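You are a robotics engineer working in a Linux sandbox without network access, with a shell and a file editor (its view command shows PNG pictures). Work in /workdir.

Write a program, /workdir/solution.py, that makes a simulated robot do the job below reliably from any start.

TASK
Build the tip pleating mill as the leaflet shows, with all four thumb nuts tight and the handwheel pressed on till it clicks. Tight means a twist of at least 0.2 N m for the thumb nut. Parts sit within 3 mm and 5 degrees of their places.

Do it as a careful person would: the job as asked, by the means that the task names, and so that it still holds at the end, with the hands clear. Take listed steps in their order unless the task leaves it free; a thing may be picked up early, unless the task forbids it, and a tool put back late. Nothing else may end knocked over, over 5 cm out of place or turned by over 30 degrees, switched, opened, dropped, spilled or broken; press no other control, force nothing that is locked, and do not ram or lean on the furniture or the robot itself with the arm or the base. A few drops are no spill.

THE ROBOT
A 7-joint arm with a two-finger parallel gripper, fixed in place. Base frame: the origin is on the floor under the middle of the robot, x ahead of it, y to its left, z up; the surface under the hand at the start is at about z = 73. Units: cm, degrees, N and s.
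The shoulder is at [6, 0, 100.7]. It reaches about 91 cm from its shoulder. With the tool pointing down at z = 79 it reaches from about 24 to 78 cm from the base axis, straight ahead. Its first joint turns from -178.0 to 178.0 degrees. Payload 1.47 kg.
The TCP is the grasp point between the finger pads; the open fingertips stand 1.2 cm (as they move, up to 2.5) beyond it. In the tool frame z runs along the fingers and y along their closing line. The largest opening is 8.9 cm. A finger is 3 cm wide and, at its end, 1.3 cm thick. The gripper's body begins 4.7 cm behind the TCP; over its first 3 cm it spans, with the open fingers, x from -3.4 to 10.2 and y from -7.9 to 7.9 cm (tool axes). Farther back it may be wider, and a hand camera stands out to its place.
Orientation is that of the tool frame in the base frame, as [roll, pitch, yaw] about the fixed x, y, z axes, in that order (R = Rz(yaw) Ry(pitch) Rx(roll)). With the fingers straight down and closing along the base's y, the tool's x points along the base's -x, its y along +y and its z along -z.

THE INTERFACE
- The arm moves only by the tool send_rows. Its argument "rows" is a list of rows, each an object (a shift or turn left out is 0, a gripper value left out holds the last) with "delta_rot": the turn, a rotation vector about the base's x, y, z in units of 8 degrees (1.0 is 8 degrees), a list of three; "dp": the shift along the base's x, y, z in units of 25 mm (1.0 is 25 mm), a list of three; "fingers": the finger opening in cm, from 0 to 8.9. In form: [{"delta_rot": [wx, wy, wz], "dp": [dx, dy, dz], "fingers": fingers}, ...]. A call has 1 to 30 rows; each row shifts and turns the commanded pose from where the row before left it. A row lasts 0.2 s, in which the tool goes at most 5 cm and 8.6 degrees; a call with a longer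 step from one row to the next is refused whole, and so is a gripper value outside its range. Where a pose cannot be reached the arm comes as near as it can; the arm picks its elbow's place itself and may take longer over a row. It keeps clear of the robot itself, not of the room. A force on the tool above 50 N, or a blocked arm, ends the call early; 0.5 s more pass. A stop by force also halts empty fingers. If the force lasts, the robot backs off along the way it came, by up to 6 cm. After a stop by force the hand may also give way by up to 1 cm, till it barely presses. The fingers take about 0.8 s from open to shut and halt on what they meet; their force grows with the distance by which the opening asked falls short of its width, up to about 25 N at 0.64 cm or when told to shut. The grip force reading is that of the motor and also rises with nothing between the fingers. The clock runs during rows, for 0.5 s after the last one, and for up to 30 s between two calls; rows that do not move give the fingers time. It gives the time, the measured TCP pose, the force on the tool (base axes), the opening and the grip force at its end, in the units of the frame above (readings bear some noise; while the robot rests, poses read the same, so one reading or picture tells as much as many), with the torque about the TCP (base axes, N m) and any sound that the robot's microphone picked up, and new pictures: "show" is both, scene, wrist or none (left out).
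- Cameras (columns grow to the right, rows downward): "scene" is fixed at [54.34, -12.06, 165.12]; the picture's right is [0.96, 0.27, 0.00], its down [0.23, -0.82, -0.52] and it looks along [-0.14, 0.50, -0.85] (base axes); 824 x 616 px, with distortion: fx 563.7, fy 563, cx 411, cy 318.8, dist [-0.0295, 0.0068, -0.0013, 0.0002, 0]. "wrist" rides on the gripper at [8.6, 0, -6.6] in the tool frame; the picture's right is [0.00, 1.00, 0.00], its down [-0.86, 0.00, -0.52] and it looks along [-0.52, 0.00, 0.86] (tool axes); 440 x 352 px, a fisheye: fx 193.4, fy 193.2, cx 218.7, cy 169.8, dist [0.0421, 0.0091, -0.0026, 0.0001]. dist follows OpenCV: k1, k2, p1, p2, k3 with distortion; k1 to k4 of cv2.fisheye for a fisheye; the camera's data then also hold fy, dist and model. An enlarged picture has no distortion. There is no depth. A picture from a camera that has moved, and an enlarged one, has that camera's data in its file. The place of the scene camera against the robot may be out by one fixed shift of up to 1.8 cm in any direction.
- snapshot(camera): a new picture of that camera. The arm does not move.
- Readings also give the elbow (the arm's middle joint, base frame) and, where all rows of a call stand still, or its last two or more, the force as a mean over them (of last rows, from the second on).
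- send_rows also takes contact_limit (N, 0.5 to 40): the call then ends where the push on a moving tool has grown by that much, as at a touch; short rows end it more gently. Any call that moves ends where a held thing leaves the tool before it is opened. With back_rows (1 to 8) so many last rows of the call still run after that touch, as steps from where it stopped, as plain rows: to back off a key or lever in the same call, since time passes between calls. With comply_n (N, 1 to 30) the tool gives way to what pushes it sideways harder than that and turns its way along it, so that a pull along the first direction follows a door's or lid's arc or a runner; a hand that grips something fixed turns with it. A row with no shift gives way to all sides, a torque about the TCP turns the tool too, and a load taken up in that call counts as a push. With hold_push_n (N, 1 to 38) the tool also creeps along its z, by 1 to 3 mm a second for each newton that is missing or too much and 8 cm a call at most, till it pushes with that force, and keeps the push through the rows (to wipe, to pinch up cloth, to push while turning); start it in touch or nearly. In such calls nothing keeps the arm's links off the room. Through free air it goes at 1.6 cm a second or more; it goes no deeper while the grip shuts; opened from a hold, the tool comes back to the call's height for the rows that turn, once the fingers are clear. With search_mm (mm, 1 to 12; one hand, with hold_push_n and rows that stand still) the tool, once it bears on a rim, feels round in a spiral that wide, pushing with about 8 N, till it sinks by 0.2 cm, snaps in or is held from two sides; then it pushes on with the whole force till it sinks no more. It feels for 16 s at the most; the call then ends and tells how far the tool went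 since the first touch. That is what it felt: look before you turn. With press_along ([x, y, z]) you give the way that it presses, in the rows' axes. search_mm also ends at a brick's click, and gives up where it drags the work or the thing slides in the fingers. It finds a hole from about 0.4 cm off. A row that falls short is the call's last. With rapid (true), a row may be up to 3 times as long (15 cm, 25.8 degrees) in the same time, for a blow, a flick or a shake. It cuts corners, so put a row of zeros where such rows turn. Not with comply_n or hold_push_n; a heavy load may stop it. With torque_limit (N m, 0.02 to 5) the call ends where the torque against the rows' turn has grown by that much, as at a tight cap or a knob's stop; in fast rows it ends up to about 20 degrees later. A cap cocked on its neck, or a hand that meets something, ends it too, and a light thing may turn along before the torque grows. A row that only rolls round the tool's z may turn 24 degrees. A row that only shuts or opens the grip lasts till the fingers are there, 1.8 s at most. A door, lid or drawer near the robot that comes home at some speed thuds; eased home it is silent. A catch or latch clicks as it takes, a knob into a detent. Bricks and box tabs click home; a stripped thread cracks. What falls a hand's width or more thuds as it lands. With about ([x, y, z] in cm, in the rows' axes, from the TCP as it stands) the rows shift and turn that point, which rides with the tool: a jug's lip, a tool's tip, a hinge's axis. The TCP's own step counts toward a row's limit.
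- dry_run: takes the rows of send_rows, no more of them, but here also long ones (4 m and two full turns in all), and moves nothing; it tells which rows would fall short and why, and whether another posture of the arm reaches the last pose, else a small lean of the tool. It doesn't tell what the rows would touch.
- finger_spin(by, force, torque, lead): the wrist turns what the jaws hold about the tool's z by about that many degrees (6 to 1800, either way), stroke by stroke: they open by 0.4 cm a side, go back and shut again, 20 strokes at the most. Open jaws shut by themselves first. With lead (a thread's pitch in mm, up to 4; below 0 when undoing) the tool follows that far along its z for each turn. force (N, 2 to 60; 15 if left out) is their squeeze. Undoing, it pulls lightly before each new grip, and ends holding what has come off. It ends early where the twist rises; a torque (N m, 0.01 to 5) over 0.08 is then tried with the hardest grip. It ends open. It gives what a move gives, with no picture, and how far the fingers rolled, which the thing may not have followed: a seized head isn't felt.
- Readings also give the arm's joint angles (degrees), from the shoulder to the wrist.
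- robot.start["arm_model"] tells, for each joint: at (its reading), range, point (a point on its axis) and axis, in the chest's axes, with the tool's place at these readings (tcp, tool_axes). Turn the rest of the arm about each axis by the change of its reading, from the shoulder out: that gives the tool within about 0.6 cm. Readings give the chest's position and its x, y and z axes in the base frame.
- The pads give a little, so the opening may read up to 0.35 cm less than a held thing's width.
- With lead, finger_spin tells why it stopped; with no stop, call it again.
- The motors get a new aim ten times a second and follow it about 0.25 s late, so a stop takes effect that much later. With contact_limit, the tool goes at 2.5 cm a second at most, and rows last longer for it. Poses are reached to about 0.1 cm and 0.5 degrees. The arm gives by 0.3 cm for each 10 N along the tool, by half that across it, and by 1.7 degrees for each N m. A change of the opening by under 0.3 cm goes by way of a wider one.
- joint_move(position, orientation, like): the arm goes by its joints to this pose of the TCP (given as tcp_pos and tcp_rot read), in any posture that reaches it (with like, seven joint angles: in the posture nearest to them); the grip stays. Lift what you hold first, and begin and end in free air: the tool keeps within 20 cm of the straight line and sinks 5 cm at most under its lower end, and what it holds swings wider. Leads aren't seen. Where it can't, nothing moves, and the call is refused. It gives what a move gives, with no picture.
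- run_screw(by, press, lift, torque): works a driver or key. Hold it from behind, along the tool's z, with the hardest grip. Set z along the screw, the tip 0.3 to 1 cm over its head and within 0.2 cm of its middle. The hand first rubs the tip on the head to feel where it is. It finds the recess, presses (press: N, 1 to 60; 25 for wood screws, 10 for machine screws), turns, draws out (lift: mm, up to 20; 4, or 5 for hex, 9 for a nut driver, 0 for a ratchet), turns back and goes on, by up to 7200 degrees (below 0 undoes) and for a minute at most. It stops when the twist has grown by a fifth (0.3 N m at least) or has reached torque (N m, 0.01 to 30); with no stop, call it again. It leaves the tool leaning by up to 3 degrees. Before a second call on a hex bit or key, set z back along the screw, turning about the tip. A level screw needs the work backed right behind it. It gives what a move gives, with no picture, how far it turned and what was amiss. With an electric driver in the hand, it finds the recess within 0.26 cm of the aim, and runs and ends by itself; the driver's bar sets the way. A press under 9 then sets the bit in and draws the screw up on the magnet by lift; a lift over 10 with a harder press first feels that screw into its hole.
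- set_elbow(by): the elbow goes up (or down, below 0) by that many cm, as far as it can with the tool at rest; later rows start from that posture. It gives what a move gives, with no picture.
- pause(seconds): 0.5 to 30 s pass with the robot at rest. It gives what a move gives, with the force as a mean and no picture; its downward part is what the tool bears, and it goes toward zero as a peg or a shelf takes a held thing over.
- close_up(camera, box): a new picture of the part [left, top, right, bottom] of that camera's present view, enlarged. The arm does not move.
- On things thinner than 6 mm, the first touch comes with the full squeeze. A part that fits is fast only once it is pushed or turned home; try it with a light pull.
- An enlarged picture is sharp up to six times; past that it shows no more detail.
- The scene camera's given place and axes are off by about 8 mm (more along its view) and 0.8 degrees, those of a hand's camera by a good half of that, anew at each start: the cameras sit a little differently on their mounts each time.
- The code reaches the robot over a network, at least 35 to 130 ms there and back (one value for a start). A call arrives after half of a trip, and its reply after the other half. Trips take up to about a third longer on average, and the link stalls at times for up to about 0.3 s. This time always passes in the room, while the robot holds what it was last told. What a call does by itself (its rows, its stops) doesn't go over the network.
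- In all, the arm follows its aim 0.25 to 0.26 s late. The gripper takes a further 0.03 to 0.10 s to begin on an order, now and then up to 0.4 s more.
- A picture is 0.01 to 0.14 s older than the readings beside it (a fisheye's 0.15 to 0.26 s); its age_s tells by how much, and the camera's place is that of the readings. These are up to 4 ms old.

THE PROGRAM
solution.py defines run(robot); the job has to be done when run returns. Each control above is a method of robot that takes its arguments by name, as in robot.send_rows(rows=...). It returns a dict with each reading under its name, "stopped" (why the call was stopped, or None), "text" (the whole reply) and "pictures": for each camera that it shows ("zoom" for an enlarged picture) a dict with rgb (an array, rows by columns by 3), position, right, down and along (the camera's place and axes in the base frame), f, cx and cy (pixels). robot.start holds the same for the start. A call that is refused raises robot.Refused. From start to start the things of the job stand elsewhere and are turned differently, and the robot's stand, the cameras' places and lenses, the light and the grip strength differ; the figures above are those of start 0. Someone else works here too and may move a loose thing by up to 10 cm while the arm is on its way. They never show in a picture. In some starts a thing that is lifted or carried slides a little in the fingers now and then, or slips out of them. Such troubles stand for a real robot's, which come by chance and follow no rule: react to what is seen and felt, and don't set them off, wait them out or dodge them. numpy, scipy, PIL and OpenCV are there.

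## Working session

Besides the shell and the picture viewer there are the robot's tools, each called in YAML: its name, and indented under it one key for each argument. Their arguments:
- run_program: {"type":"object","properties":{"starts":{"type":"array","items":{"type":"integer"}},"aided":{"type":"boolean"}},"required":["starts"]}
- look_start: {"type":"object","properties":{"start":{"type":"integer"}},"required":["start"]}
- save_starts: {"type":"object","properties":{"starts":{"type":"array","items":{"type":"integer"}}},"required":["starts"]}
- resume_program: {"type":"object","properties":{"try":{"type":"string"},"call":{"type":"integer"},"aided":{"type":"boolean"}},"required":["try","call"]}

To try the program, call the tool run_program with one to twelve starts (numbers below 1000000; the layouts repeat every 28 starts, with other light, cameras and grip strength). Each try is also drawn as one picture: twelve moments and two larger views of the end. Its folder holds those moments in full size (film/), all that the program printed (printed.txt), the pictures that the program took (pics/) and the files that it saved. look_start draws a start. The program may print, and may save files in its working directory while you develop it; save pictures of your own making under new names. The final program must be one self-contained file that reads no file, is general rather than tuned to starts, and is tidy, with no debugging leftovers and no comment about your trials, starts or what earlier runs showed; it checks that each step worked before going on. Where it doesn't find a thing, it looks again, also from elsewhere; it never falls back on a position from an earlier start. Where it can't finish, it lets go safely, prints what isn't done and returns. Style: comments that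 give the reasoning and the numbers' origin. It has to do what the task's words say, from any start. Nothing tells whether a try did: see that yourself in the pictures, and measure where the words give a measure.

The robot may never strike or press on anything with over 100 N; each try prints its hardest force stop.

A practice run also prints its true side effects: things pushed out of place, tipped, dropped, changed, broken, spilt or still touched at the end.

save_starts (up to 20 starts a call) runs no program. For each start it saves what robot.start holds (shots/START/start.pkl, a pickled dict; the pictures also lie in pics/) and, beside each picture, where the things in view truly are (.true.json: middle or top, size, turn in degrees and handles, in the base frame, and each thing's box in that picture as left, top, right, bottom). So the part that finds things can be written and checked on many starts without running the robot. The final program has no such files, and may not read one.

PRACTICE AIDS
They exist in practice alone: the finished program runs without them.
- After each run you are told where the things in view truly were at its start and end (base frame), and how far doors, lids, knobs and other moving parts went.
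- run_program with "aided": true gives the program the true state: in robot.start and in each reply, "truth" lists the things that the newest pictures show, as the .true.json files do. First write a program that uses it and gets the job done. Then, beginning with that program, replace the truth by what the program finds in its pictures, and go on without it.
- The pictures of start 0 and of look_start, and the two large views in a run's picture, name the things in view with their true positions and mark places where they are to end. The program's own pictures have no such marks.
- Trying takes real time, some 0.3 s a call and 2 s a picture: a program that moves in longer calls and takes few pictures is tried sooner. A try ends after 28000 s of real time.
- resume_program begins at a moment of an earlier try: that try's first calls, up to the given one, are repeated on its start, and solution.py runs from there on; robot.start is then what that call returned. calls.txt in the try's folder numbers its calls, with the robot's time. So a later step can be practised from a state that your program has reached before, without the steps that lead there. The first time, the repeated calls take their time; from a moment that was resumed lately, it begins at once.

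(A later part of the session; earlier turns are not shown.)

```bash
cd /workdir && cat src/40_arm.py src/50_finding.py
```

```text
# ----------------------------------------------------------------------------
# The arm
# ----------------------------------------------------------------------------
def pointing_down(azimuth):
    """The tool's axes with the fingers down and the camera toward that bearing."""
    x = heading(azimuth)
    return np.column_stack([x, np.cross(-EZ, x), -EZ])


class Arm:
    """Sends poses as rows, keeps track of the commanded pose, and takes pictures."""
    ROW_CM, ROW_DEGREES = 2.5, 8.0      # the rows' units

    def __init__(self, robot):
        self.robot = robot
        self.mount = np.eye(4)          # the hand camera's mounting error, once it is known
        self.note(robot.start)
        self.aim = self.tool.copy()
        model = robot.start["arm_model"]
        shoulder, _, _, elbow, _, wrist, flange = np.array(model["point"])
        self.shoulder = shoulder + robot.start["chest position"]
        self.stretch = np.linalg.norm(elbow - shoulder) + np.linalg.norm(wrist - elbow)
        z = np.array(model["axis"][6])
        self.hand_length = (np.array(model["tcp"]) - wrist) @ z
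        self.wrist_offset = np.linalg.norm(np.cross(flange - wrist, z))

    def note(self, reply):
        self.reply = reply
        self.tool = pose(reply["tcp_pos"], Rotation.from_euler("xyz", reply["tcp_rot"], degrees=True).as_matrix())
        self.opening = reply["opening"]
        self.force = np.array(reply.get("mean force", reply["contact_force"]))

    def wrist(self, T):
        """Where the forearm ends at a pose of the tool (or at many)."""
        z = T[..., :3, 2]
        flange = T[..., :3, 3] - self.hand_length * z
        back = self.shoulder - flange
        return flange + self.wrist_offset * unit(back - (back * z).sum(-1, keepdims=True) * z)

    def slack(self, T):
        """By how much the arm could stretch further at a pose; below 0 it is out of reach."""
        return self.stretch - np.linalg.norm(self.wrist(T) - self.shoulder, axis=-1)

    def spin(self, T):
        """The angle of the last joint at a pose: 0 with the camera on the side away from the robot."""
        x, y, outward = T[..., :3, 0], T[..., :3, 1], (self.wrist(T) - self.shoulder) * [1, 1, 0]
        return np.degrees(np.arctan2((outward * y).sum(-1), (outward * x).sum(-1)))

    def unfold(self, T):
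        """A pose as bearing, radius and height from the shoulder, lean (2), and spin of the last joint."""
        d = T[:3, 3] - self.shoulder
        R = turn(EZ, -bearing(d)) @ T[:3, :3]
        lean = unit(np.cross(-EZ, R[:, 2])) * angle_between(-EZ, R[:, 2])
        upright = Rotation.from_rotvec(-lean, degrees=True).as_matrix() @ R
        return np.array([bearing(d), np.hypot(d[0], d[1]), d[2], lean[0], lean[1], bearing(upright[:, 0])])

    def fold(self, q):
        R = turn(EZ, q[0]) @ Rotation.from_rotvec([q[3], q[4], 0], degrees=True).as_matrix() @ pointing_down(q[5])
        return pose(self.shoulder + q[1] * heading(q[0]) + q[2] * EZ, R)

    def drawn_in(self, T, spare=0.7):
        """The pose, brought toward the shoulder as far as it takes to reach it."""
        inward = -unit((T[:3, 3] - self.shoulder) * [1, 1, 0])
        for _ in range(4):
            T = shifted(T, inward * max(0.0, spare - self.slack(T)))
        return T

    def line(self, a, b, step=3.5):
        """Poses on the way from a to b that keep 33 cm from the robot's axis and never turn the
        last joint through its stop."""
        qa, qb = self.unfold(a), self.unfold(b)
        last_joint = -self.reply["joint angles"][6]
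        qa[5] = last_joint + wrap(qa[5] - last_joint)
        d = qb - qa
        angle = abs(wrap(d[0]) + d[5]) + np.hypot(d[3], d[4]) + np.radians(abs(wrap(d[0]))) * np.hypot(qa[3], qa[4])
        n = int(np.ceil(max(np.linalg.norm(b[:3, 3] - a[:3, 3]) / step, angle / 7.0, 1)))
        poses = []
        for t in np.linspace(0, 1, n + 1):
            p, q = (1 - t) * a[:3, 3] + t * b[:3, 3] - self.shoulder, qa + t * d
            q[:2] = bearing(p), max(np.hypot(p[0], p[1]), min(33, qa[1], qb[1]))
            poses.append(self.fold(q))
        return poses

    @staticmethod
    def straight(a, b, step=3.5, degrees=7.5):
        w = turn_vector(b[:3, :3] @ a[:3, :3].T)
        n = int(np.ceil(max(np.linalg.norm(b[:3, 3] - a[:3, 3]) / step, np.linalg.norm(w) / degrees, 1)))
        return [pose(a[:3, 3] + t * (b[:3, 3] - a[:3, 3]),
                     Rotation.from_rotvec(t * w, degrees=True).as_matrix() @ a[:3, :3])
                for t in np.arange(1, n + 1) / n]

    def rows(self, poses):
        rows, last = [], self.aim
        for T in poses:
            w = turn_vector(T[:3, :3] @ last[:3, :3].T)
            rows.append({"dp": ((T[:3, 3] - last[:3, 3]) / self.ROW_CM).tolist(),
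                         "delta_rot": (w / self.ROW_DEGREES).tolist()})
            last = T
        return rows

    def follow(self, poses, fingers=None, rest=0, **options):
        """Go through the poses.  Returns why the arm stopped on the way, or None."""
        # A row may go 5 cm and 8.6 degrees at most.
        poses = poses[:1] + [T for a, b in zip(poses, poses[1:]) for T in self.straight(a, b, 4.8, 8.4)] + poses[-1:] * rest
        while poses:
            poses = self.straight(self.aim, poses[0], 4.8, 8.4) + poses[1:]
            part, poses = poses[:30], poses[30:]
            rows = self.rows(part)
            if fingers is not None:
                rows[0]["fingers"] = float(fingers)
            self.note(self.robot.send_rows(rows=rows, **options))
            self.track(part[-1], 0.15 if np.abs([row["dp"] for row in rows[-4:]]).max() > 0.25 else 0.4)
            if self.reply["stopped"]:
                return self.reply["stopped"]
        return None

    def track(self, wanted, trust):
        """Update the commanded pose, which drifts by some 0.04 cm a call.  The arm ends a slow move 0.05 cm
        from it and a fast one up to 0.3 cm, so a reading is trusted in part; after a stop it is all there is."""
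        off, w = self.tool[:3, 3] - wanted[:3, 3], turn_vector(self.tool[:3, :3] @ wanted[:3, :3].T)
        near = not self.reply["stopped"] and np.linalg.norm(off) < 0.7
        self.aim = pose(wanted[:3, 3] + (trust if near else 1) * off,
                        Rotation.from_rotvec(w * (0.2 if near and np.linalg.norm(w) < 0.8 else 1),
                                             degrees=True).as_matrix() @ wanted[:3, :3])

    def is_at(self, T, within=0.35):
        return np.linalg.norm(self.tool[:3, 3] - T[:3, 3]) < within and angle_apart(self.tool, T) < 2

    def heard(self, sound):
        return any(line.startswith("heard") and sound in line for line in self.reply["text"].splitlines())

    def move(self, T, step=3.5, **options):
        return self.follow(self.straight(self.aim, T, step), **options)

    def grip(self, opening):
        self.note(self.robot.send_rows(rows=[{"fingers": float(opening)}]))
        return self.opening

    def feel_for_hole(self, way, force):
        """Bear along a way and feel round for 0.4 cm till the held thing sinks in."""
        self.note(self.robot.send_rows(rows=[{}] * 5, hold_push_n=force, search_mm=4, press_along=way.tolist()))
        # The arm has given way to the force that is left: 0.03 cm a newton along the tool, half of it across.
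        R = self.tool[:3, :3]
        self.aim = shifted(self.tool, -R @ ([0.015, 0.015, 0.03] * (self.force @ R)))

    def spin_fingers(self, **arguments):
        self.note(self.robot.finger_spin(**arguments))
        self.aim = self.tool.copy()

    def raise_elbow(self):
        """The elbow wanders sideways as the hand turns; the reckoning of reach and room takes it to be on top."""
        outward = unit((self.wrist(self.tool) - self.shoulder) * [1, 1, 0])
        if abs(np.cross(outward, self.reply["elbow"] - self.shoulder)[2]) > 10:
            self.note(self.robot.set_elbow(by=20))

    def wait(self, seconds=0.6):
        self.note(self.robot.pause(seconds=seconds))

    def view(self, picture):
        tool = View(picture).given @ inverse(CAMERA)
        view = View(picture, self.mount, (hand_screen(self.opening), tool))
        view.tool = tool
        return view

    def look(self):
        """The hand camera's whole picture."""
        return self.view(self.robot.snapshot(camera="wrist")["pictures"]["wrist"])

    def look_at(self, points, margin=5):
        """An enlarged picture of the hand camera round some points; None if they are out of view."""
        lens = View(self.robot.start["pictures"]["wrist"])
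        px = lens.to_pixels(apply(inverse(self.tool @ CAMERA @ self.mount), points))
        px = px[lens.inside(px, 2)]
        if len(px) < 0.5 * len(points):
            return None
        mid, half = (px.min(0) + px.max(0)) / 2, np.maximum((px.max(0) - px.min(0)) / 2 + margin, 30)
        box = np.concatenate([np.maximum(mid - half, 0), np.minimum(mid + half, [lens.width, lens.height])])
        return self.view(self.robot.close_up(camera="wrist", box=box.tolist())["pictures"]["zoom"])


# ----------------------------------------------------------------------------
# Finding things by colour and outline
# ----------------------------------------------------------------------------
class Chart:
    """A square grid on the bench."""

    def __init__(self, centre, half, cell):
        self.cell, self.n = cell, int(2 * half / cell)
        self.corner = np.array(centre, float) - [half, half, 0]
        self.points = self.point(np.dstack(np.meshgrid(np.arange(self.n), np.arange(self.n))))

    def point(self, index):
        index = np.asarray(index, float)
        return self.corner + self.cell * np.concatenate([index, np.zeros_like(index[..., :1])], -1)

    def index(self, points):
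        return (points[..., :2] - self.corner[:2]) / self.cell

    def read(self, layer, points):
        i = np.clip(np.rint(self.index(points)).astype(int), 0, self.n - 1)
        return layer[i[..., 1], i[..., 0]]

    def disc(self, radius):
        return cv2.getStructuringElement(cv2.MORPH_ELLIPSE, (2 * int(round(radius / self.cell)) + 1,) * 2)


def blurred(layer, sigma):
    """A wide Gaussian blur, done at a coarser scale for speed."""
    k = max(1, int(sigma / 3))
    small = cv2.resize(layer.astype(np.float32), None, fx=1 / k, fy=1 / k, interpolation=cv2.INTER_AREA)
    return cv2.resize(cv2.GaussianBlur(small, (0, 0), sigma / k), layer.shape[1::-1])


class TopView:
    """A picture laid flat on the chart, its colours taken against those of the bench's wood.

    A tint is (log R/G, log G/B, log G).  Less the wood's tint nearby, it hardly
    changes with the light or the camera's colour cast.  `on_bench` marks cells that are
    known to lie on the bench; it keeps the cream leaflet from being taken for the wood.
    """

    def __init__(self, view, chart, on_bench=True):
        self.view, self.chart = view, chart
        px, sight = view.project(chart.points), view.eye - chart.points
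        behind_hand = view.hidden(chart.points[::4, ::4].reshape(-1, 3)).reshape(px[::4, ::4].shape[:2])
        behind_hand = cv2.resize(cv2.dilate(behind_hand.astype(np.uint8), np.ones((3, 3))), px.shape[1::-1])
        self.seen = view.inside(px, 2) & (behind_hand == 0) & (unit(sight)[..., 2] > 0.3)
        rgb = view.colours(px)
        log = np.log(rgb + 6)
        tint = np.dstack([log[..., 0] - log[..., 1], log[..., 1] - log[..., 2], log[..., 1]])
        self.tint = tint - self.wood_tint(tint, (on_bench + 0.01) / np.linalg.norm(sight, axis=-1) ** 3)
        # In a patch of sun the wood's red is clipped; it is still yellower than anything white.
        sunlit = self.seen & (rgb[..., 0] > 248) & (self.tint[..., 0] < 0.05) & (np.abs(self.tint[..., 1]) < 0.11)
        self.wood = np.maximum(self.like(WOOD_TINT), sunlit)

    def wood_tint(self, tint, weight):
        """The wood is the commonest bright warm tint; it is then followed across light and shade."""
        warm = self.seen & (tint[..., 0] > -0.02) & (tint[..., 1] > 0.12) & (tint[..., 2] > 4.4)
        if not warm.any():
            return np.array([0.17, 0.27, 5.1])
        counts, a, b = np.histogram2d(*tint[warm][:, :2].T, bins=40, range=[(-0.1, 0.5), (0.1, 0.7)],
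                                      weights=weight[warm])
        i, j = np.unravel_index(cv2.GaussianBlur(counts, (0, 0), 1.5).argmax(), counts.shape)
        wood = warm & (np.abs(tint[..., :2] - [a[i], b[j]]).max(-1) < 0.05)
        usual = np.median(tint[wood if wood.any() else warm], axis=0).astype(np.float32)
        local = usual
        for sigma in (10, 5):
            wood = self.seen & (np.abs(tint - local) < [0.06, 0.07, 0.4]).all(-1)
            total = blurred(tint * wood[..., None], sigma / self.chart.cell) + 0.02 * local
            local = total / (blurred(wood, sigma / self.chart.cell)[..., None] + 0.02)
        return local

    def like(self, ranges):
        """0 to 1: how well each cell's tint lies in the ranges."""
        lo, hi = np.array(ranges, np.float32).T
        inside = np.minimum(self.tint - lo, hi - self.tint) / np.float32([0.06, 0.08, 0.25])
        return np.clip(inside.min(-1) + 0.5, 0, 1) * self.seen

    def outline(self, shape, T, first=(0, 0), size=None):
        """The cells that a posed shape covers in this view."""
        mask, eye = np.zeros((size or self.chart.n,) * 2, np.uint8), self.view.eye
        for corners in shape.hulls:
            d = apply(T, corners) - eye
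            far = (eye[2] - self.chart.corner[2]) / np.maximum(-d[:, 2:], 1.0)
            cells = self.chart.index(eye + d * far) - first
            cv2.fillConvexPoly(mask, cv2.convexHull(np.rint(cells * 16).astype(np.int32)), 1, shift=4)
        return mask

    def cover(self, things):
        mask = np.zeros_like(self.seen)
        for shape, T in things:
            mask |= self.outline(shape, T) > 0
        return mask


class Search:
    """Looks for one kind of thing in a top view, leaving out the cells that known things cover."""

    def __init__(self, top, kind, covered=False, ground=False):
        self.top, self.kind, self.chart = top, kind, top.chart
        self.open = (top.seen & ~np.asarray(covered)).astype(np.float32)
        self.like = top.like(kind.tint) * self.open * (1 - top.wood)
        self.ground = np.maximum(top.wood, ground) * self.open
        self.rim = self.chart.disc(0.5 + 0.1 * kind.shape.size)

    def spots(self, where, most):
        """Places in `where` (a mask) that are rich in the thing's colour and poor in it further out."""
        sigma = 0.4 * self.kind.shape.size / self.chart.cell
        rich = (blurred(self.like, sigma) - blurred(self.like, 2 * sigma)) * where
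        rich *= np.minimum(3 * blurred(self.ground, 2 * sigma) / (blurred(self.open, 2 * sigma) + 0.01), 1)
        out = []
        while len(out) < most and rich.max() > 0.03:
            i, j = np.unravel_index(rich.argmax(), rich.shape)
            out.append(self.chart.point((j, i)))
            cv2.circle(rich, (int(j), int(i)), int(2 * sigma), 0, -1)
        return out

    def match(self, poses, reach):
        """Each of the poses, shifted by up to `reach` to where it matches best: (score, pose).

        The score is 1 where the outline is filled with the thing's colour and has bare ground round it.
        """
        shape, chart, eye = self.kind.shape, self.chart, self.top.view.eye
        sight = apply(poses[0], shape.mid) - eye
        middle = chart.index(eye + sight * (chart.corner[2] - eye[2]) / sight[2])
        half = int((shape.size * min(np.linalg.norm(sight) / -sight[2], 1.6) * 1.15 + 1.2) / chart.cell)
        play, first = int(np.ceil(reach / chart.cell)), np.rint(middle).astype(int) - half
        size = (fft.next_fast_len(2 * (half + play) + 1, real=True),) * 2
        cut = np.float32([[1, 0, play - first[0]], [0, 1, play - first[1]]])
        like, opened, ground = fft.rfft2([cv2.warpAffine(m, cut, size, flags=cv2.INTER_NEAREST)
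                                          for m in (self.like, self.open, self.ground)])
        bodies = np.array([self.top.outline(shape, T, first, 2 * half + 1) for T in poses])
        rims = np.array([cv2.dilate(body, self.rim) - body for body in bodies])
        bodies, rims = (np.conj(fft.rfft2(np.float32(m / (m.sum((1, 2), keepdims=True) + 1)), size)) for m in (bodies, rims))
        filled, in_view, spilt, rim_in_view, bare = (
            fft.irfft2(layer * masks, size)[:, :2 * play + 1, :2 * play + 1]
            for layer, masks in ((like, bodies), (opened, bodies), (like, rims), (opened, rims), (ground, rims)))
        score = filled / np.maximum(in_view, 0.5) - spilt / np.maximum(rim_in_view, 0.3)
        score *= np.minimum((bare + 0.03) / (0.4 * rim_in_view + 0.03), 1) * (0.8 + 0.2 * in_view)
        nearer = sight[2] / (chart.corner[2] - eye[2])      # a raised thing shifts less than its image
        out = []
        for T, scores in zip(poses, score):
            i, j = np.unravel_index(scores.argmax(), scores.shape)
            out.append((float(scores[i, j]), shifted(T, np.array([j - play, i - play, 0]) * chart.cell * nearer)))
        return out

    def match_at(self, spot, rest, level):
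        """The good matches near a spot, the best first: in a resting posture at that level, at any yaw."""
        shape, eye = self.kind.shape, self.top.view.eye
        height = level + apply(rest, shape.mid)[2]
        middle = eye + (spot - eye) * (height - eye[2]) / (spot[2] - eye[2])
        # Turning about the vertical brings it back to the same look this many times.
        repeats = sum((rest @ S @ inverse(rest))[2, 2] > 0.99 for S in self.kind.alike)
        poses = [pose(middle, turn(EZ, yaw) @ rest[:3, :3]) @ pose(-shape.mid) for yaw in range(0, 360 // repeats, 10)]
        matches = self.match(poses, 0.6 * shape.size)
        score = np.array([m[0] for m in matches])
        peak = (score >= np.roll(score, 1)) & (score >= np.roll(score, -1)) & (score > score.max() - 0.15)
        return [matches[i] for i in np.argsort(-score) if peak[i]][:4]


def flat_moves(T):
    return [slide(EX), slide(EY), swing(EZ, T[:3, 3])]


def free_height_moves(T):
    return flat_moves(T) + [slide(EZ)]


def six_moves(T):
    return [slide(T[:3, i]) for i in range(3)] + [swing(T[:3, i], T[:3, 3]) for i in range(3)]


def fit(views, shape, T, wide, moves=flat_moves, screens=()):
    """Fit a shape to the edges in some views, from up to `wide` cm off.  Returns its pose and support."""
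    at = 0.0
    for spread in (wide, wide / 3, 0.04):
        edges = [Edges(v, shape, T, 3 * spread, screens, max(0.15, shape.size / 40)) for v in views if v]
        edges = [e for e in edges if e.count >= 8]
        if not edges:
            return T, 0.0
        ways = moves(T)
        x = settle_edges(edges, [e.rates(ways) for e in edges], spread, spread / 2, np.ones(len(ways)), at)
        T, at = moved(T, ways, x), at + x
    return T, float(np.average([e.support() for e in edges], weights=[e.count for e in edges]))


def long_end_hint(view, T, screens):
    """Above 0 if the steel roller's long end is where the pose T has it: there the shaft looks the same
    before and beyond the place where the short end stops.  Its edges are too faint to tell, beside its glints."""
    steps, across = [], unit(np.cross(T[:3, 0], T[:3, 3] - view.eye))
    for side in SIDES:
        along = side * np.array([[5.5, 5.8, 6.1, 6.4], [7.7, 8.1, 8.5, 8.9]])
        p = T[:3, 3] + along.reshape(-1, 1, 1) * T[:3, 0] + np.linspace(-0.35, 0.35, 9)[:, None] * across
        px, skin = view.project(p), (p + 0.6 * unit(view.eye - p)).reshape(-1, 3)
        seen = view.inside(px, 2) & ~view.hidden(skin, [*screens, (STEEL.shape, T)]).reshape(8, 9)
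        seen, colours = seen.all(1).reshape(2, 4), np.log(view.colours(px) + 20).reshape(2, 4, -1)
        if not seen.any(1).all():
            return 0.0
        steps.append(np.abs(colours[0, seen[0]].mean(0) - colours[1, seen[1]].mean(0)).mean() + 0.02)
    return np.log(steps[0] / steps[1])


def edge_length(views, shape, T, screens=()):
    """How much edge the views show of a posed shape, in points 0.3 cm apart."""
    return sum(e.share.sum() for e in (Edges(v, shape, T, 0.1, screens) for v in views if v) if e.count)


def best_fit(views, shape, poses, wide, moves=flat_moves, screens=()):
    """Of the fits from several poses, the one that accounts for the most edge; the first if they are even."""
    def evidence(T, support):
        hint = sum(long_end_hint(v, T, screens) for v in views if v) if shape is STEEL.shape else 0
        return (support - 0.25) * edge_length(views, shape, T, screens) + 5 * hint

    fits = [fit(views, shape, T, wide, moves, screens) for T in poses]
    return fits[np.argmax([evidence(*f) * (1.03 if f is fits[0] else 1) for f in fits])]
```

```bash
cd /workdir && cat src/55_bench.py src/57_fallen.py
```

```text
# ----------------------------------------------------------------------------
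# What is known of the bench
# ----------------------------------------------------------------------------
def find_base(view, shoulder):
    """The base's pose in one picture, or None."""
    chart = Chart((*shoulder[:2], BENCH_HEIGHT), 100, 0.5)
    search = Search(TopView(view, chart), BASE)
    radius = np.linalg.norm((chart.points - shoulder)[..., :2], axis=-1)
    spots = search.spots((radius > 28) & (radius < 85), 4)
    matches = [search.match_at(spot, BASE.rests[0], BENCH_HEIGHT)[0] for spot in spots]
    for score, T in sorted(matches, key=lambda m: -m[0]):
        if score > 0.5:
            # The outline is nearly the same both ways round; the edges of posts and fence are not.
            T, support = max((fit([view], BASE.shape, T @ flat_pose(0, 0, 0, yaw), 1.0) for yaw in (0, 180)),
                             key=lambda f: f[1])
            if support > 0.3:
                return T
    return None


class Part:
    """One part.  T is its pose (None while it isn't known), good to `doubt` cm."""

    def __init__(self, kind):
        self.kind, self.shape = kind, kind.shape
        self.T, self.doubt = None, np.inf
        self.last_seen = None       # where to look first
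        self.set_aside = 0          # how often it was put down to be gripped anew
        self.fell = False           # it may then lie any way up
        self.views = []             # the views from several sides that its pose rests on, if it fell
        self.held = self.placed = False

    @property
    def loose(self):
        return self.T is not None and not self.held and not self.placed

    @property
    def middle(self):
        return apply(self.T, self.shape.mid)

    def lose(self):
        if self.T is not None:
            self.last_seen = self.middle
        self.T, self.doubt, self.views, self.held, self.placed = None, np.inf, [], False, False

    def lies_at(self, goal):
        return (self.T is not None and self.shape.outside(goal, self.T) < 0.3
                and angle_apart(self.T, goal @ self.kind.alike).min() < 20)


class Bench:
    def __init__(self, base, shoulder):
        self.base, self.board, self.board_doubt = base, None, np.inf
        self.height = base[2, 3]
        self.parts = [Part(kind) for kind, _ in STEPS]
        self.chart = Chart(base[:3, 3], 64, 0.25)
        self.radius = np.linalg.norm((self.chart.points - shoulder)[..., :2], axis=-1)
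        x, y, _ = np.moveaxis(apply(inverse(base), self.chart.points), -1, 0)
        # The kit's stretch of the bench; other kits with like parts lie 65 cm and more to either side.
        self.zone = (np.abs(x) < 57) & (y > -25) & (self.radius < 92)
        self.behind = y > 0
        self.strip = self.zone & (np.abs(y) < 11)       # the bench is at least as deep as the base
        self.wood = np.zeros_like(self.zone)            # cells that were seen bare
        self.hidden = np.zeros_like(self.zone)          # cells that were seen covered by a known thing
        self.surface = self.room_behind = self.room_on_wood = None

    def things(self, but=None):
        """(shape, pose) of all known things that stand on the bench or the base."""
        fixed = [(BASE.shape, self.base)] + ([] if self.board is None else [(BOARD.shape, self.board)])
        return fixed + [(p.shape, p.T) for p in self.parts if p.T is not None and not p.held and p is not but]

    def level(self, point):
        """The height of the surface at a point: the base's plate, the board or the bench."""
        for plate, T in ((BASE.shape.solids[0], self.base), (BOARD.shape.solids[0], self.board)):
            if T is not None and (np.abs(apply(inverse(T), point) - plate.mid) < plate.half)[:2].all():
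                return self.height + 2 * plate.half[2]
        return self.height

    def survey(self, view, fixed_camera=False):
        """Take in a wide picture: check the known parts, look for the missing ones, note bare bench.

        The fixed camera's place is less sure and the arm may stand in its view, so it only adds.
        """
        top = TopView(view, self.chart, self.strip | self.wood)

        def doubt(point):
            return 1.0 if fixed_camera else 0.05 + (np.linalg.norm(point - view.eye) / 70) ** 2

        self.find_board(top, doubt)
        covers = {p: top.outline(p.shape, p.T) > 0 for p in self.parts if p.T is not None and not p.held}
        base = top.outline(BASE.shape, self.base) > 0
        board = np.zeros_like(base) if self.board is None else top.outline(BOARD.shape, self.board) > 0
        self.note_wood(top, base | board, fixed_camera)
        uprights = top.cover([(UPRIGHTS, self.base)])

        def search_for(part):
            # A part on the base's plate shows against it, unless it has the plate's own grey.
            on_plate = part.fell and part.kind not in (NUT, STEEL)
            covered = np.any([uprights if on_plate else base] + [c for p, c in covers.items() if p is not part], axis=0)
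            return Search(top, part.kind, covered, board | base)

        for part in self.parts:
            if part.loose and not part.views and not fixed_camera and doubt(part.middle) < 0.5:
                self.check(part, search_for(part), covers.pop(part), doubt(part.middle))
                if part.T is not None:
                    covers[part] = top.outline(part.shape, part.T) > 0
        # Parts of a telling colour go first, so that they can't be taken for others.
        for kind in (WHEEL, GUIDE, TRAY, BLUE, STEEL, BRASS, WHITE, BROWN, NUT):
            missing = [p for p in self.parts if p.kind is kind and p.T is None]
            if missing:
                for part, T in zip(missing, self.find(missing, search_for(max(missing, key=lambda p: p.fell)))):
                    part.T = T
                    part.doubt = doubt(part.middle)
                    covers[part] = top.outline(part.shape, part.T) > 0
        self.note_room(top, np.any([base, board, *covers.values()], axis=0))

    def find_board(self, top, doubt):
        if self.board is None:
            search = Search(top, BOARD, top.outline(BASE.shape, self.base) > 0)
            search.like = np.max([search.like] + [top.like(k.tint) * search.open for k in (STEEL, BRASS, WHEEL)], axis=0)
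            matches = [search.match_at(spot, BOARD.rests[0], self.height)[0] for spot in search.spots(self.zone, 4)]
            starts = [T for score, T in sorted(matches, key=lambda m: -m[0]) if score > 0.6]
        else:
            starts = [self.board] if doubt(self.board[:3, 3]) < self.board_doubt else []
        for T in starts:
            if top.view.inside(top.view.project(apply(T, BOARD.shape.corners))).mean() > 0.7:
                T, support = fit([top.view], BOARD.shape, T, 0.7, screens=[(BASE.shape, self.base)])
                if support > 0.35:
                    self.board, self.board_doubt = T, doubt(T[:3, 3])
                    return

    def check(self, part, search, cover, doubt):
        """Is the part still where it was?  Sharpen its pose if this picture tells more."""
        if not cover.any() or search.open[cover].mean() < 0.7:
            return
        play = min(part.doubt, 1.0)
        poses = [moved(part.T, [swing(EZ, part.middle)], [np.radians(a * play)]) for a in (0, -8, 8)]
        score, T = max(search.match(poses, 0.3 + 1.5 * play + doubt), key=lambda m: m[0])
        if score < 0.25:
            part.lose()
            return
        shifted_by = np.linalg.norm(T[:3, 3] - part.T[:3, 3])
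        if doubt < part.doubt or shifted_by > 0.3 + doubt:
            T, support = fit([search.top.view], part.shape, T, 0.4, screens=self.things(part))
            if support > 0.25:
                part.T, part.doubt = T, doubt

    def find(self, missing, search):
        """The poses of the sightings of some like parts, the best first."""
        kind, sightings, found = search.kind, [], []
        for spot in search.spots(self.zone & self.surface, len(missing) + 3):
            for rest in kind.rests[:None if any(p.fell for p in missing) else 1]:
                matches = search.match_at(spot, rest, self.height)
                level = self.level(apply(matches[0][1], kind.shape.mid))
                for score, T in matches if level == self.height else search.match_at(spot, rest, level):
                    if score > 0.35:
                        T, support = fit([search.top.view], kind.shape, T, 0.4, screens=self.things())
                        if score + 2 * support > 1.42 and self.chart.read(self.surface, apply(T, kind.shape.mid)):
                            sightings.append((score + 2 * support, T))
        for _, T in sorted(sightings, key=lambda s: -s[0]):
            if all(kind.shape.distance(apply(inverse(U) @ T, kind.shape.mid)) > 0.7 for U in found):
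                found.append(T)
        return found

    def note_wood(self, top, fixtures, fixed_camera):
        """The bench's surface is where wood was seen, with the gaps closed that the kit leaves in it."""
        near = fixed_camera | (np.linalg.norm(self.chart.points - top.view.eye, axis=-1) < 65)
        self.wood |= cv2.erode(((top.wood > 0.5) & near).astype(np.uint8), self.chart.disc(0.5)) > 0
        self.hidden |= fixtures & top.seen
        # The dark of the front edge looks like a nut, so the surface ends a little short of it.
        self.surface = self.signed_distance(self.signed_distance(self.wood | self.hidden) > 6) > 7 - 2 * self.behind

    def note_room(self, top, known):
        """Whatever behind the base was never seen bare may be the leaflet or a carton: the hand keeps off it."""
        self.hidden |= known & top.seen
        unknown = cv2.morphologyEx((~self.wood & ~self.hidden).astype(np.uint8), cv2.MORPH_OPEN, self.chart.disc(2.5))
        self.room_on_wood = self.signed_distance(unknown > 0)
        self.room_behind = self.signed_distance((unknown > 0) & self.behind)

    def signed_distance(self, mask):
        out, inside = (cv2.distanceTransform(m.astype(np.uint8), cv2.DIST_L2, 3) for m in (~mask, mask))
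        return (out - inside) * self.chart.cell

    def relief(self, but=None):
        """A chart of how high the known things stand above the bench."""
        heights = np.zeros(self.zone.shape, np.float32)
        solids = [apply(T, corners) for shape, T in self.things(but) for corners in shape.hulls]
        for corners in sorted(solids, key=lambda c: c[:, 2].max()):
            cells = np.rint(self.chart.index(corners)).astype(np.int32)
            cv2.fillConvexPoly(heights, cv2.convexHull(cells), float(corners[:, 2].max() - self.height))
        return heights

    def skyline(self, margin):
        """The relief widened by a margin, and the unknown things: cartons of 15 cm, a leaning leaflet of 27 cm."""
        unknown = np.where(self.room_behind < 1, np.clip(15 - 2 * self.room_behind, 15, 27), 0)
        return np.maximum(cv2.dilate(self.relief(), self.chart.disc(margin)), unknown)

    def free_spots(self, part, most=3):
        """Bare places near a part where the hand can stand upright over it."""
        room = np.minimum(self.signed_distance(self.relief(part) > 0), self.room_on_wood) - part.shape.size
        cost = (np.linalg.norm(self.chart.points - part.middle, axis=-1) / 10 + np.maximum(7 - room, 0)
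                + np.maximum(np.abs(self.radius - 54) - 8, 0) / 2 + np.maximum(12 - self.room_behind, 0) / 2)
        cost[(room < 1.5) | ~self.zone | ~self.wood | (self.radius > 68)] = np.inf
        spots = []
        while len(spots) < most and np.isfinite(cost.min()):
            i, j = np.unravel_index(cost.argmin(), cost.shape)
            spots.append(self.chart.point((j, i)))
            cost[np.linalg.norm(self.chart.points - spots[-1], axis=-1) < 8] = np.inf
        return spots


# ----------------------------------------------------------------------------
# Making out a part that may lie anyhow: on its side, askew, on the mill
# ----------------------------------------------------------------------------
def lookalikes(kind, T, any_way_up=False):
    """The poses that T may have been mistaken for: turned by quarters, or off by a rib or a rim."""
    shape, poses = kind.shape, [T]
    core = pose(shape.mid * [kind is not STEEL, 1, 1])      # the steel roller's body lies off its middle
    for R in Rotation.create_group("O").as_matrix() if any_way_up else [turn(T[2, :3], a) for a in (90, 180, 270)]:
        U = T @ core @ pose(R=R) @ inverse(core)
        overlaps = shape.distance(apply(inverse(T) @ U, shape.corners)).mean() < 1.2
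        if overlaps and all(angle_apart(U, V @ kind.alike).min() > 20 for V in poses):
            poses.append(U)
    offsets = {STEEL: (0, -0.5, 0.5, -1, 1), BRASS: (0, -0.5, 0.5, -1, 1), WHEEL: (0, -0.5, 0.5)}.get(kind, (0,))
    return [U @ pose(x * EX) for U in poses for x in offsets if not x or any_way_up or abs(U[2, 0]) < 0.5]


def colour_votes(bench, view, part):
    """For each cell of a view's chart: up to 1 for the part's colour where another colour was due,
    down to -1 where the colour that was due is there."""
    top = TopView(view, bench.chart, bench.strip | bench.wood)

    def loosely(kind):
        # Flanks are darker than tops, and glint; the pale and the dark grey have no room for that.
        return top.like(kind.tint + np.array([(-0.03, 0.1), (-0.1, 0.1), (-1, 0.6)]) * (kind not in (WHITE, NUT)))

    base, uprights = (top.outline(shape, bench.base) > 0 for shape in (BASE.shape, UPRIGHTS))
    covers = {p: cv2.dilate(top.outline(p.shape, p.T), np.ones((3, 3))) > 0
              for p in bench.parts if p.T is not None and p is not part}
    plate = base & top.seen & ~np.any([uprights, *covers.values()], axis=0)
    due = np.where(bench.room_on_wood > 0.5, top.wood, 1)
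    if bench.board is not None:
        due = np.where(top.outline(BOARD.shape, bench.board), top.like(BOARD.tint), due)
    if plate.any():
        grey = np.median(top.tint[plate], axis=0)
        due = np.where(base, top.like(grey[:, None] + np.outer([0.1, 0.12, 0.25], SIDES)), due)
    due = np.where(uprights, loosely(STEEL), due)
    for p, cover in covers.items():
        due = np.where(cover, np.maximum(loosely(p.kind), due), due)
    own = loosely(part.kind) * (1 - top.wood)
    return (own * (1 - due) - (1 - own) * (0.4 + 0.6 * due)) * top.seen


class Space:
    """A grid of 30 x 30 x 16 cm over a point of the bench that tells where a part may be: near 1 where
    all views show its colour, below 0 where they show something else or a known thing stands."""
    CELL, CELLS = 0.4, (76, 76, 41)

    def __init__(self, bench, part, views, centre):
        self.kind, self.shape, self.rng = part.kind, part.shape, np.random.default_rng(0)
        self.corner = np.array([centre[0] - 15, centre[1] - 15, bench.height - 1])
        self.points = points = self.corner + self.CELL * np.indices(self.CELLS).reshape(3, -1).T
        things, votes = bench.things(part), []
        for view in views:
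            sight = points - view.eye
            on_bench = view.eye + sight * (view.eye[2] - bench.height) / np.maximum(-sight[:, 2:], 1.0)
            votes.append(bench.chart.read(colour_votes(bench, view, part), on_bench))
        likely = np.max(votes, axis=0) > 0.1
        for view, vote in zip(views, votes):
            vote[likely] *= ~view.hidden(points[likely], things)
        taken = points[:, 2] < bench.height - 0.3
        taken[likely] |= np.min([shape.distance(apply(inverse(T), points[likely])) for shape, T in things], axis=0) < -0.15
        votes = np.mean(votes, axis=0)
        self.seen, self.free = (gaussian_filter(v.reshape(self.CELLS), 0.6) for v in (votes, np.where(taken, -1.5, votes)))
        # Points just under the part's surface, and points a little way out from it.
        cloud = self.shape.mid + self.rng.uniform(-1, 1, (40000, 3)) * (np.ptp(self.shape.corners, axis=0) / 2 + 1)
        gap = self.shape.distance(cloud)
        self.within, self.around = cloud[(gap < -0.05) & (gap > -0.4)][:150], cloud[(gap > 0.3) & (gap < 0.9)][:150]

    def score(self, poses):
        """High where the part's colour fills a pose and ends at its surface."""
        def mean(layer, points):
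            cells = (points @ poses[:, :3, :3].transpose(0, 2, 1) + poses[:, None, :3, 3] - self.corner) / self.CELL
            cells = np.moveaxis(np.rint(cells).astype(int), -1, 0)
            return layer.ravel()[np.ravel_multi_index(cells, self.CELLS, mode="clip")].mean(1)

        return mean(self.free, self.within) - 0.7 * mean(self.seen, self.around)

    def best_of(self, poses, most):
        """The poses that score best, no two of them alike."""
        out, middles = [], poses[:, :3] @ [*self.shape.mid, 1]
        for i in np.argsort(-self.score(poses)):
            if all(np.linalg.norm(middles[i] - middles[j]) > 0.9
                   or angle_apart(poses[i], poses[j] @ self.kind.alike).min() > 25 for j in out):
                out.append(i)
                if len(out) == most:
                    break
        return list(poses[out])

    def search(self):
        """Strew poses where the colour is; each then takes ever smaller random steps, and keeps those that pay."""
        def poses_of(middles, turns):
            poses = np.tile(np.eye(4), (len(turns), 1, 1))
            poses[:, :3, :3], poses[:, :3, 3] = turns, middles - turns @ self.shape.mid
            return poses

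        weight = np.maximum(self.free.ravel(), 0) ** 3 + 1e-9
        middles = self.rng.choice(self.points, 4000, p=weight / weight.sum())
        turns = Rotation.from_quat(self.rng.normal(size=(4000, 4))).as_matrix()
        scores = self.score(poses_of(middles, turns))
        for k, step in enumerate(np.geomspace(1.0, 0.12, 90)):
            shifts, swings = step * self.rng.normal(size=(2, *middles.shape))
            m, t = middles + 0.7 * shifts, Rotation.from_rotvec(swings / self.shape.size).as_matrix() @ turns
            s = self.score(poses_of(m, t))
            better = s > scores
            middles[better], turns[better], scores[better] = m[better], t[better], s[better]
            if k in (15, 35):
                keep = np.argsort(-scores)[:len(scores) // 2]
                middles, turns, scores = middles[keep], turns[keep], scores[keep]
        return self.best_of(poses_of(middles, turns)[scores >= min(0.6 * scores.max(), scores.max())], 24)


def can_lie(bench, part, T):
    """A part is neither within another one, nor afloat."""
    middle, skin = apply(T, part.shape.mid), apply(T, part.shape.skin(0.3))
    others = [p for p in bench.parts if p.T is not None and p is not part]
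    gaps = [shape.distance(apply(inverse(U), skin)).min() for shape, U in bench.things(part)]
    return (all(p.shape.distance(apply(inverse(p.T), middle)) > 0.2 for p in others)
            and min(skin[:, 2].min() - bench.height, *gaps) < 0.5)


def free_pose(bench, part, wide, close, centre, sightings):
    """A part's pose near a point and its support, from wide and enlarged views of several sides.
    Colour proposes the poses, and the edges decide."""
    kind, shape, screens = part.kind, part.shape, bench.things(part)
    space = Space(bench, part, wide, centre)
    starts = space.search() + sightings
    starts += [T for k, at in STEPS if k is kind for T in lookalikes(kind, bench.base @ pose(at))]
    if kind is NUT:
        # A nut has nearly the grey of the base's plate; there it is sought only lying flat, which leaves less choice.
        grid = itertools.product(np.arange(-7.5, 7.5, 0.2), np.arange(-11, 11, 0.2), [PLATE_TOP])
        flat = space.best_of(np.array([bench.base @ pose(at) for at in grid]), 12)
        starts.append(best_fit(close, shape, [T @ rest for T in flat for rest in kind.rests[::2]], 0.3, screens=screens)[0])
    T, _ = best_fit(close, shape, [T for T in starts if can_lie(bench, part, T)] or starts, 0.3, six_moves, screens)
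    nudges = space.rng.normal(size=(20, 6)) * np.repeat([0.3, 0.4 / shape.size], 3)      # out of a near miss
    T, _ = best_fit(close, shape, [T] + [moved(T, six_moves(T), by) for by in nudges], 0.2, six_moves, screens)
    T, support = best_fit(close, shape, lookalikes(kind, T, any_way_up=True), 0.15, six_moves, screens)
    # A few edges fit anywhere, so the support counts in full only where a good third of them is in view.
    whole = sum(len(shape.edges(apply(inverse(T), view.eye), 0.3)[0]) for view in close)
    return T, support * min(edge_length(close, shape, T, screens) / (0.35 * whole), 1) * can_lie(bench, part, T)
```

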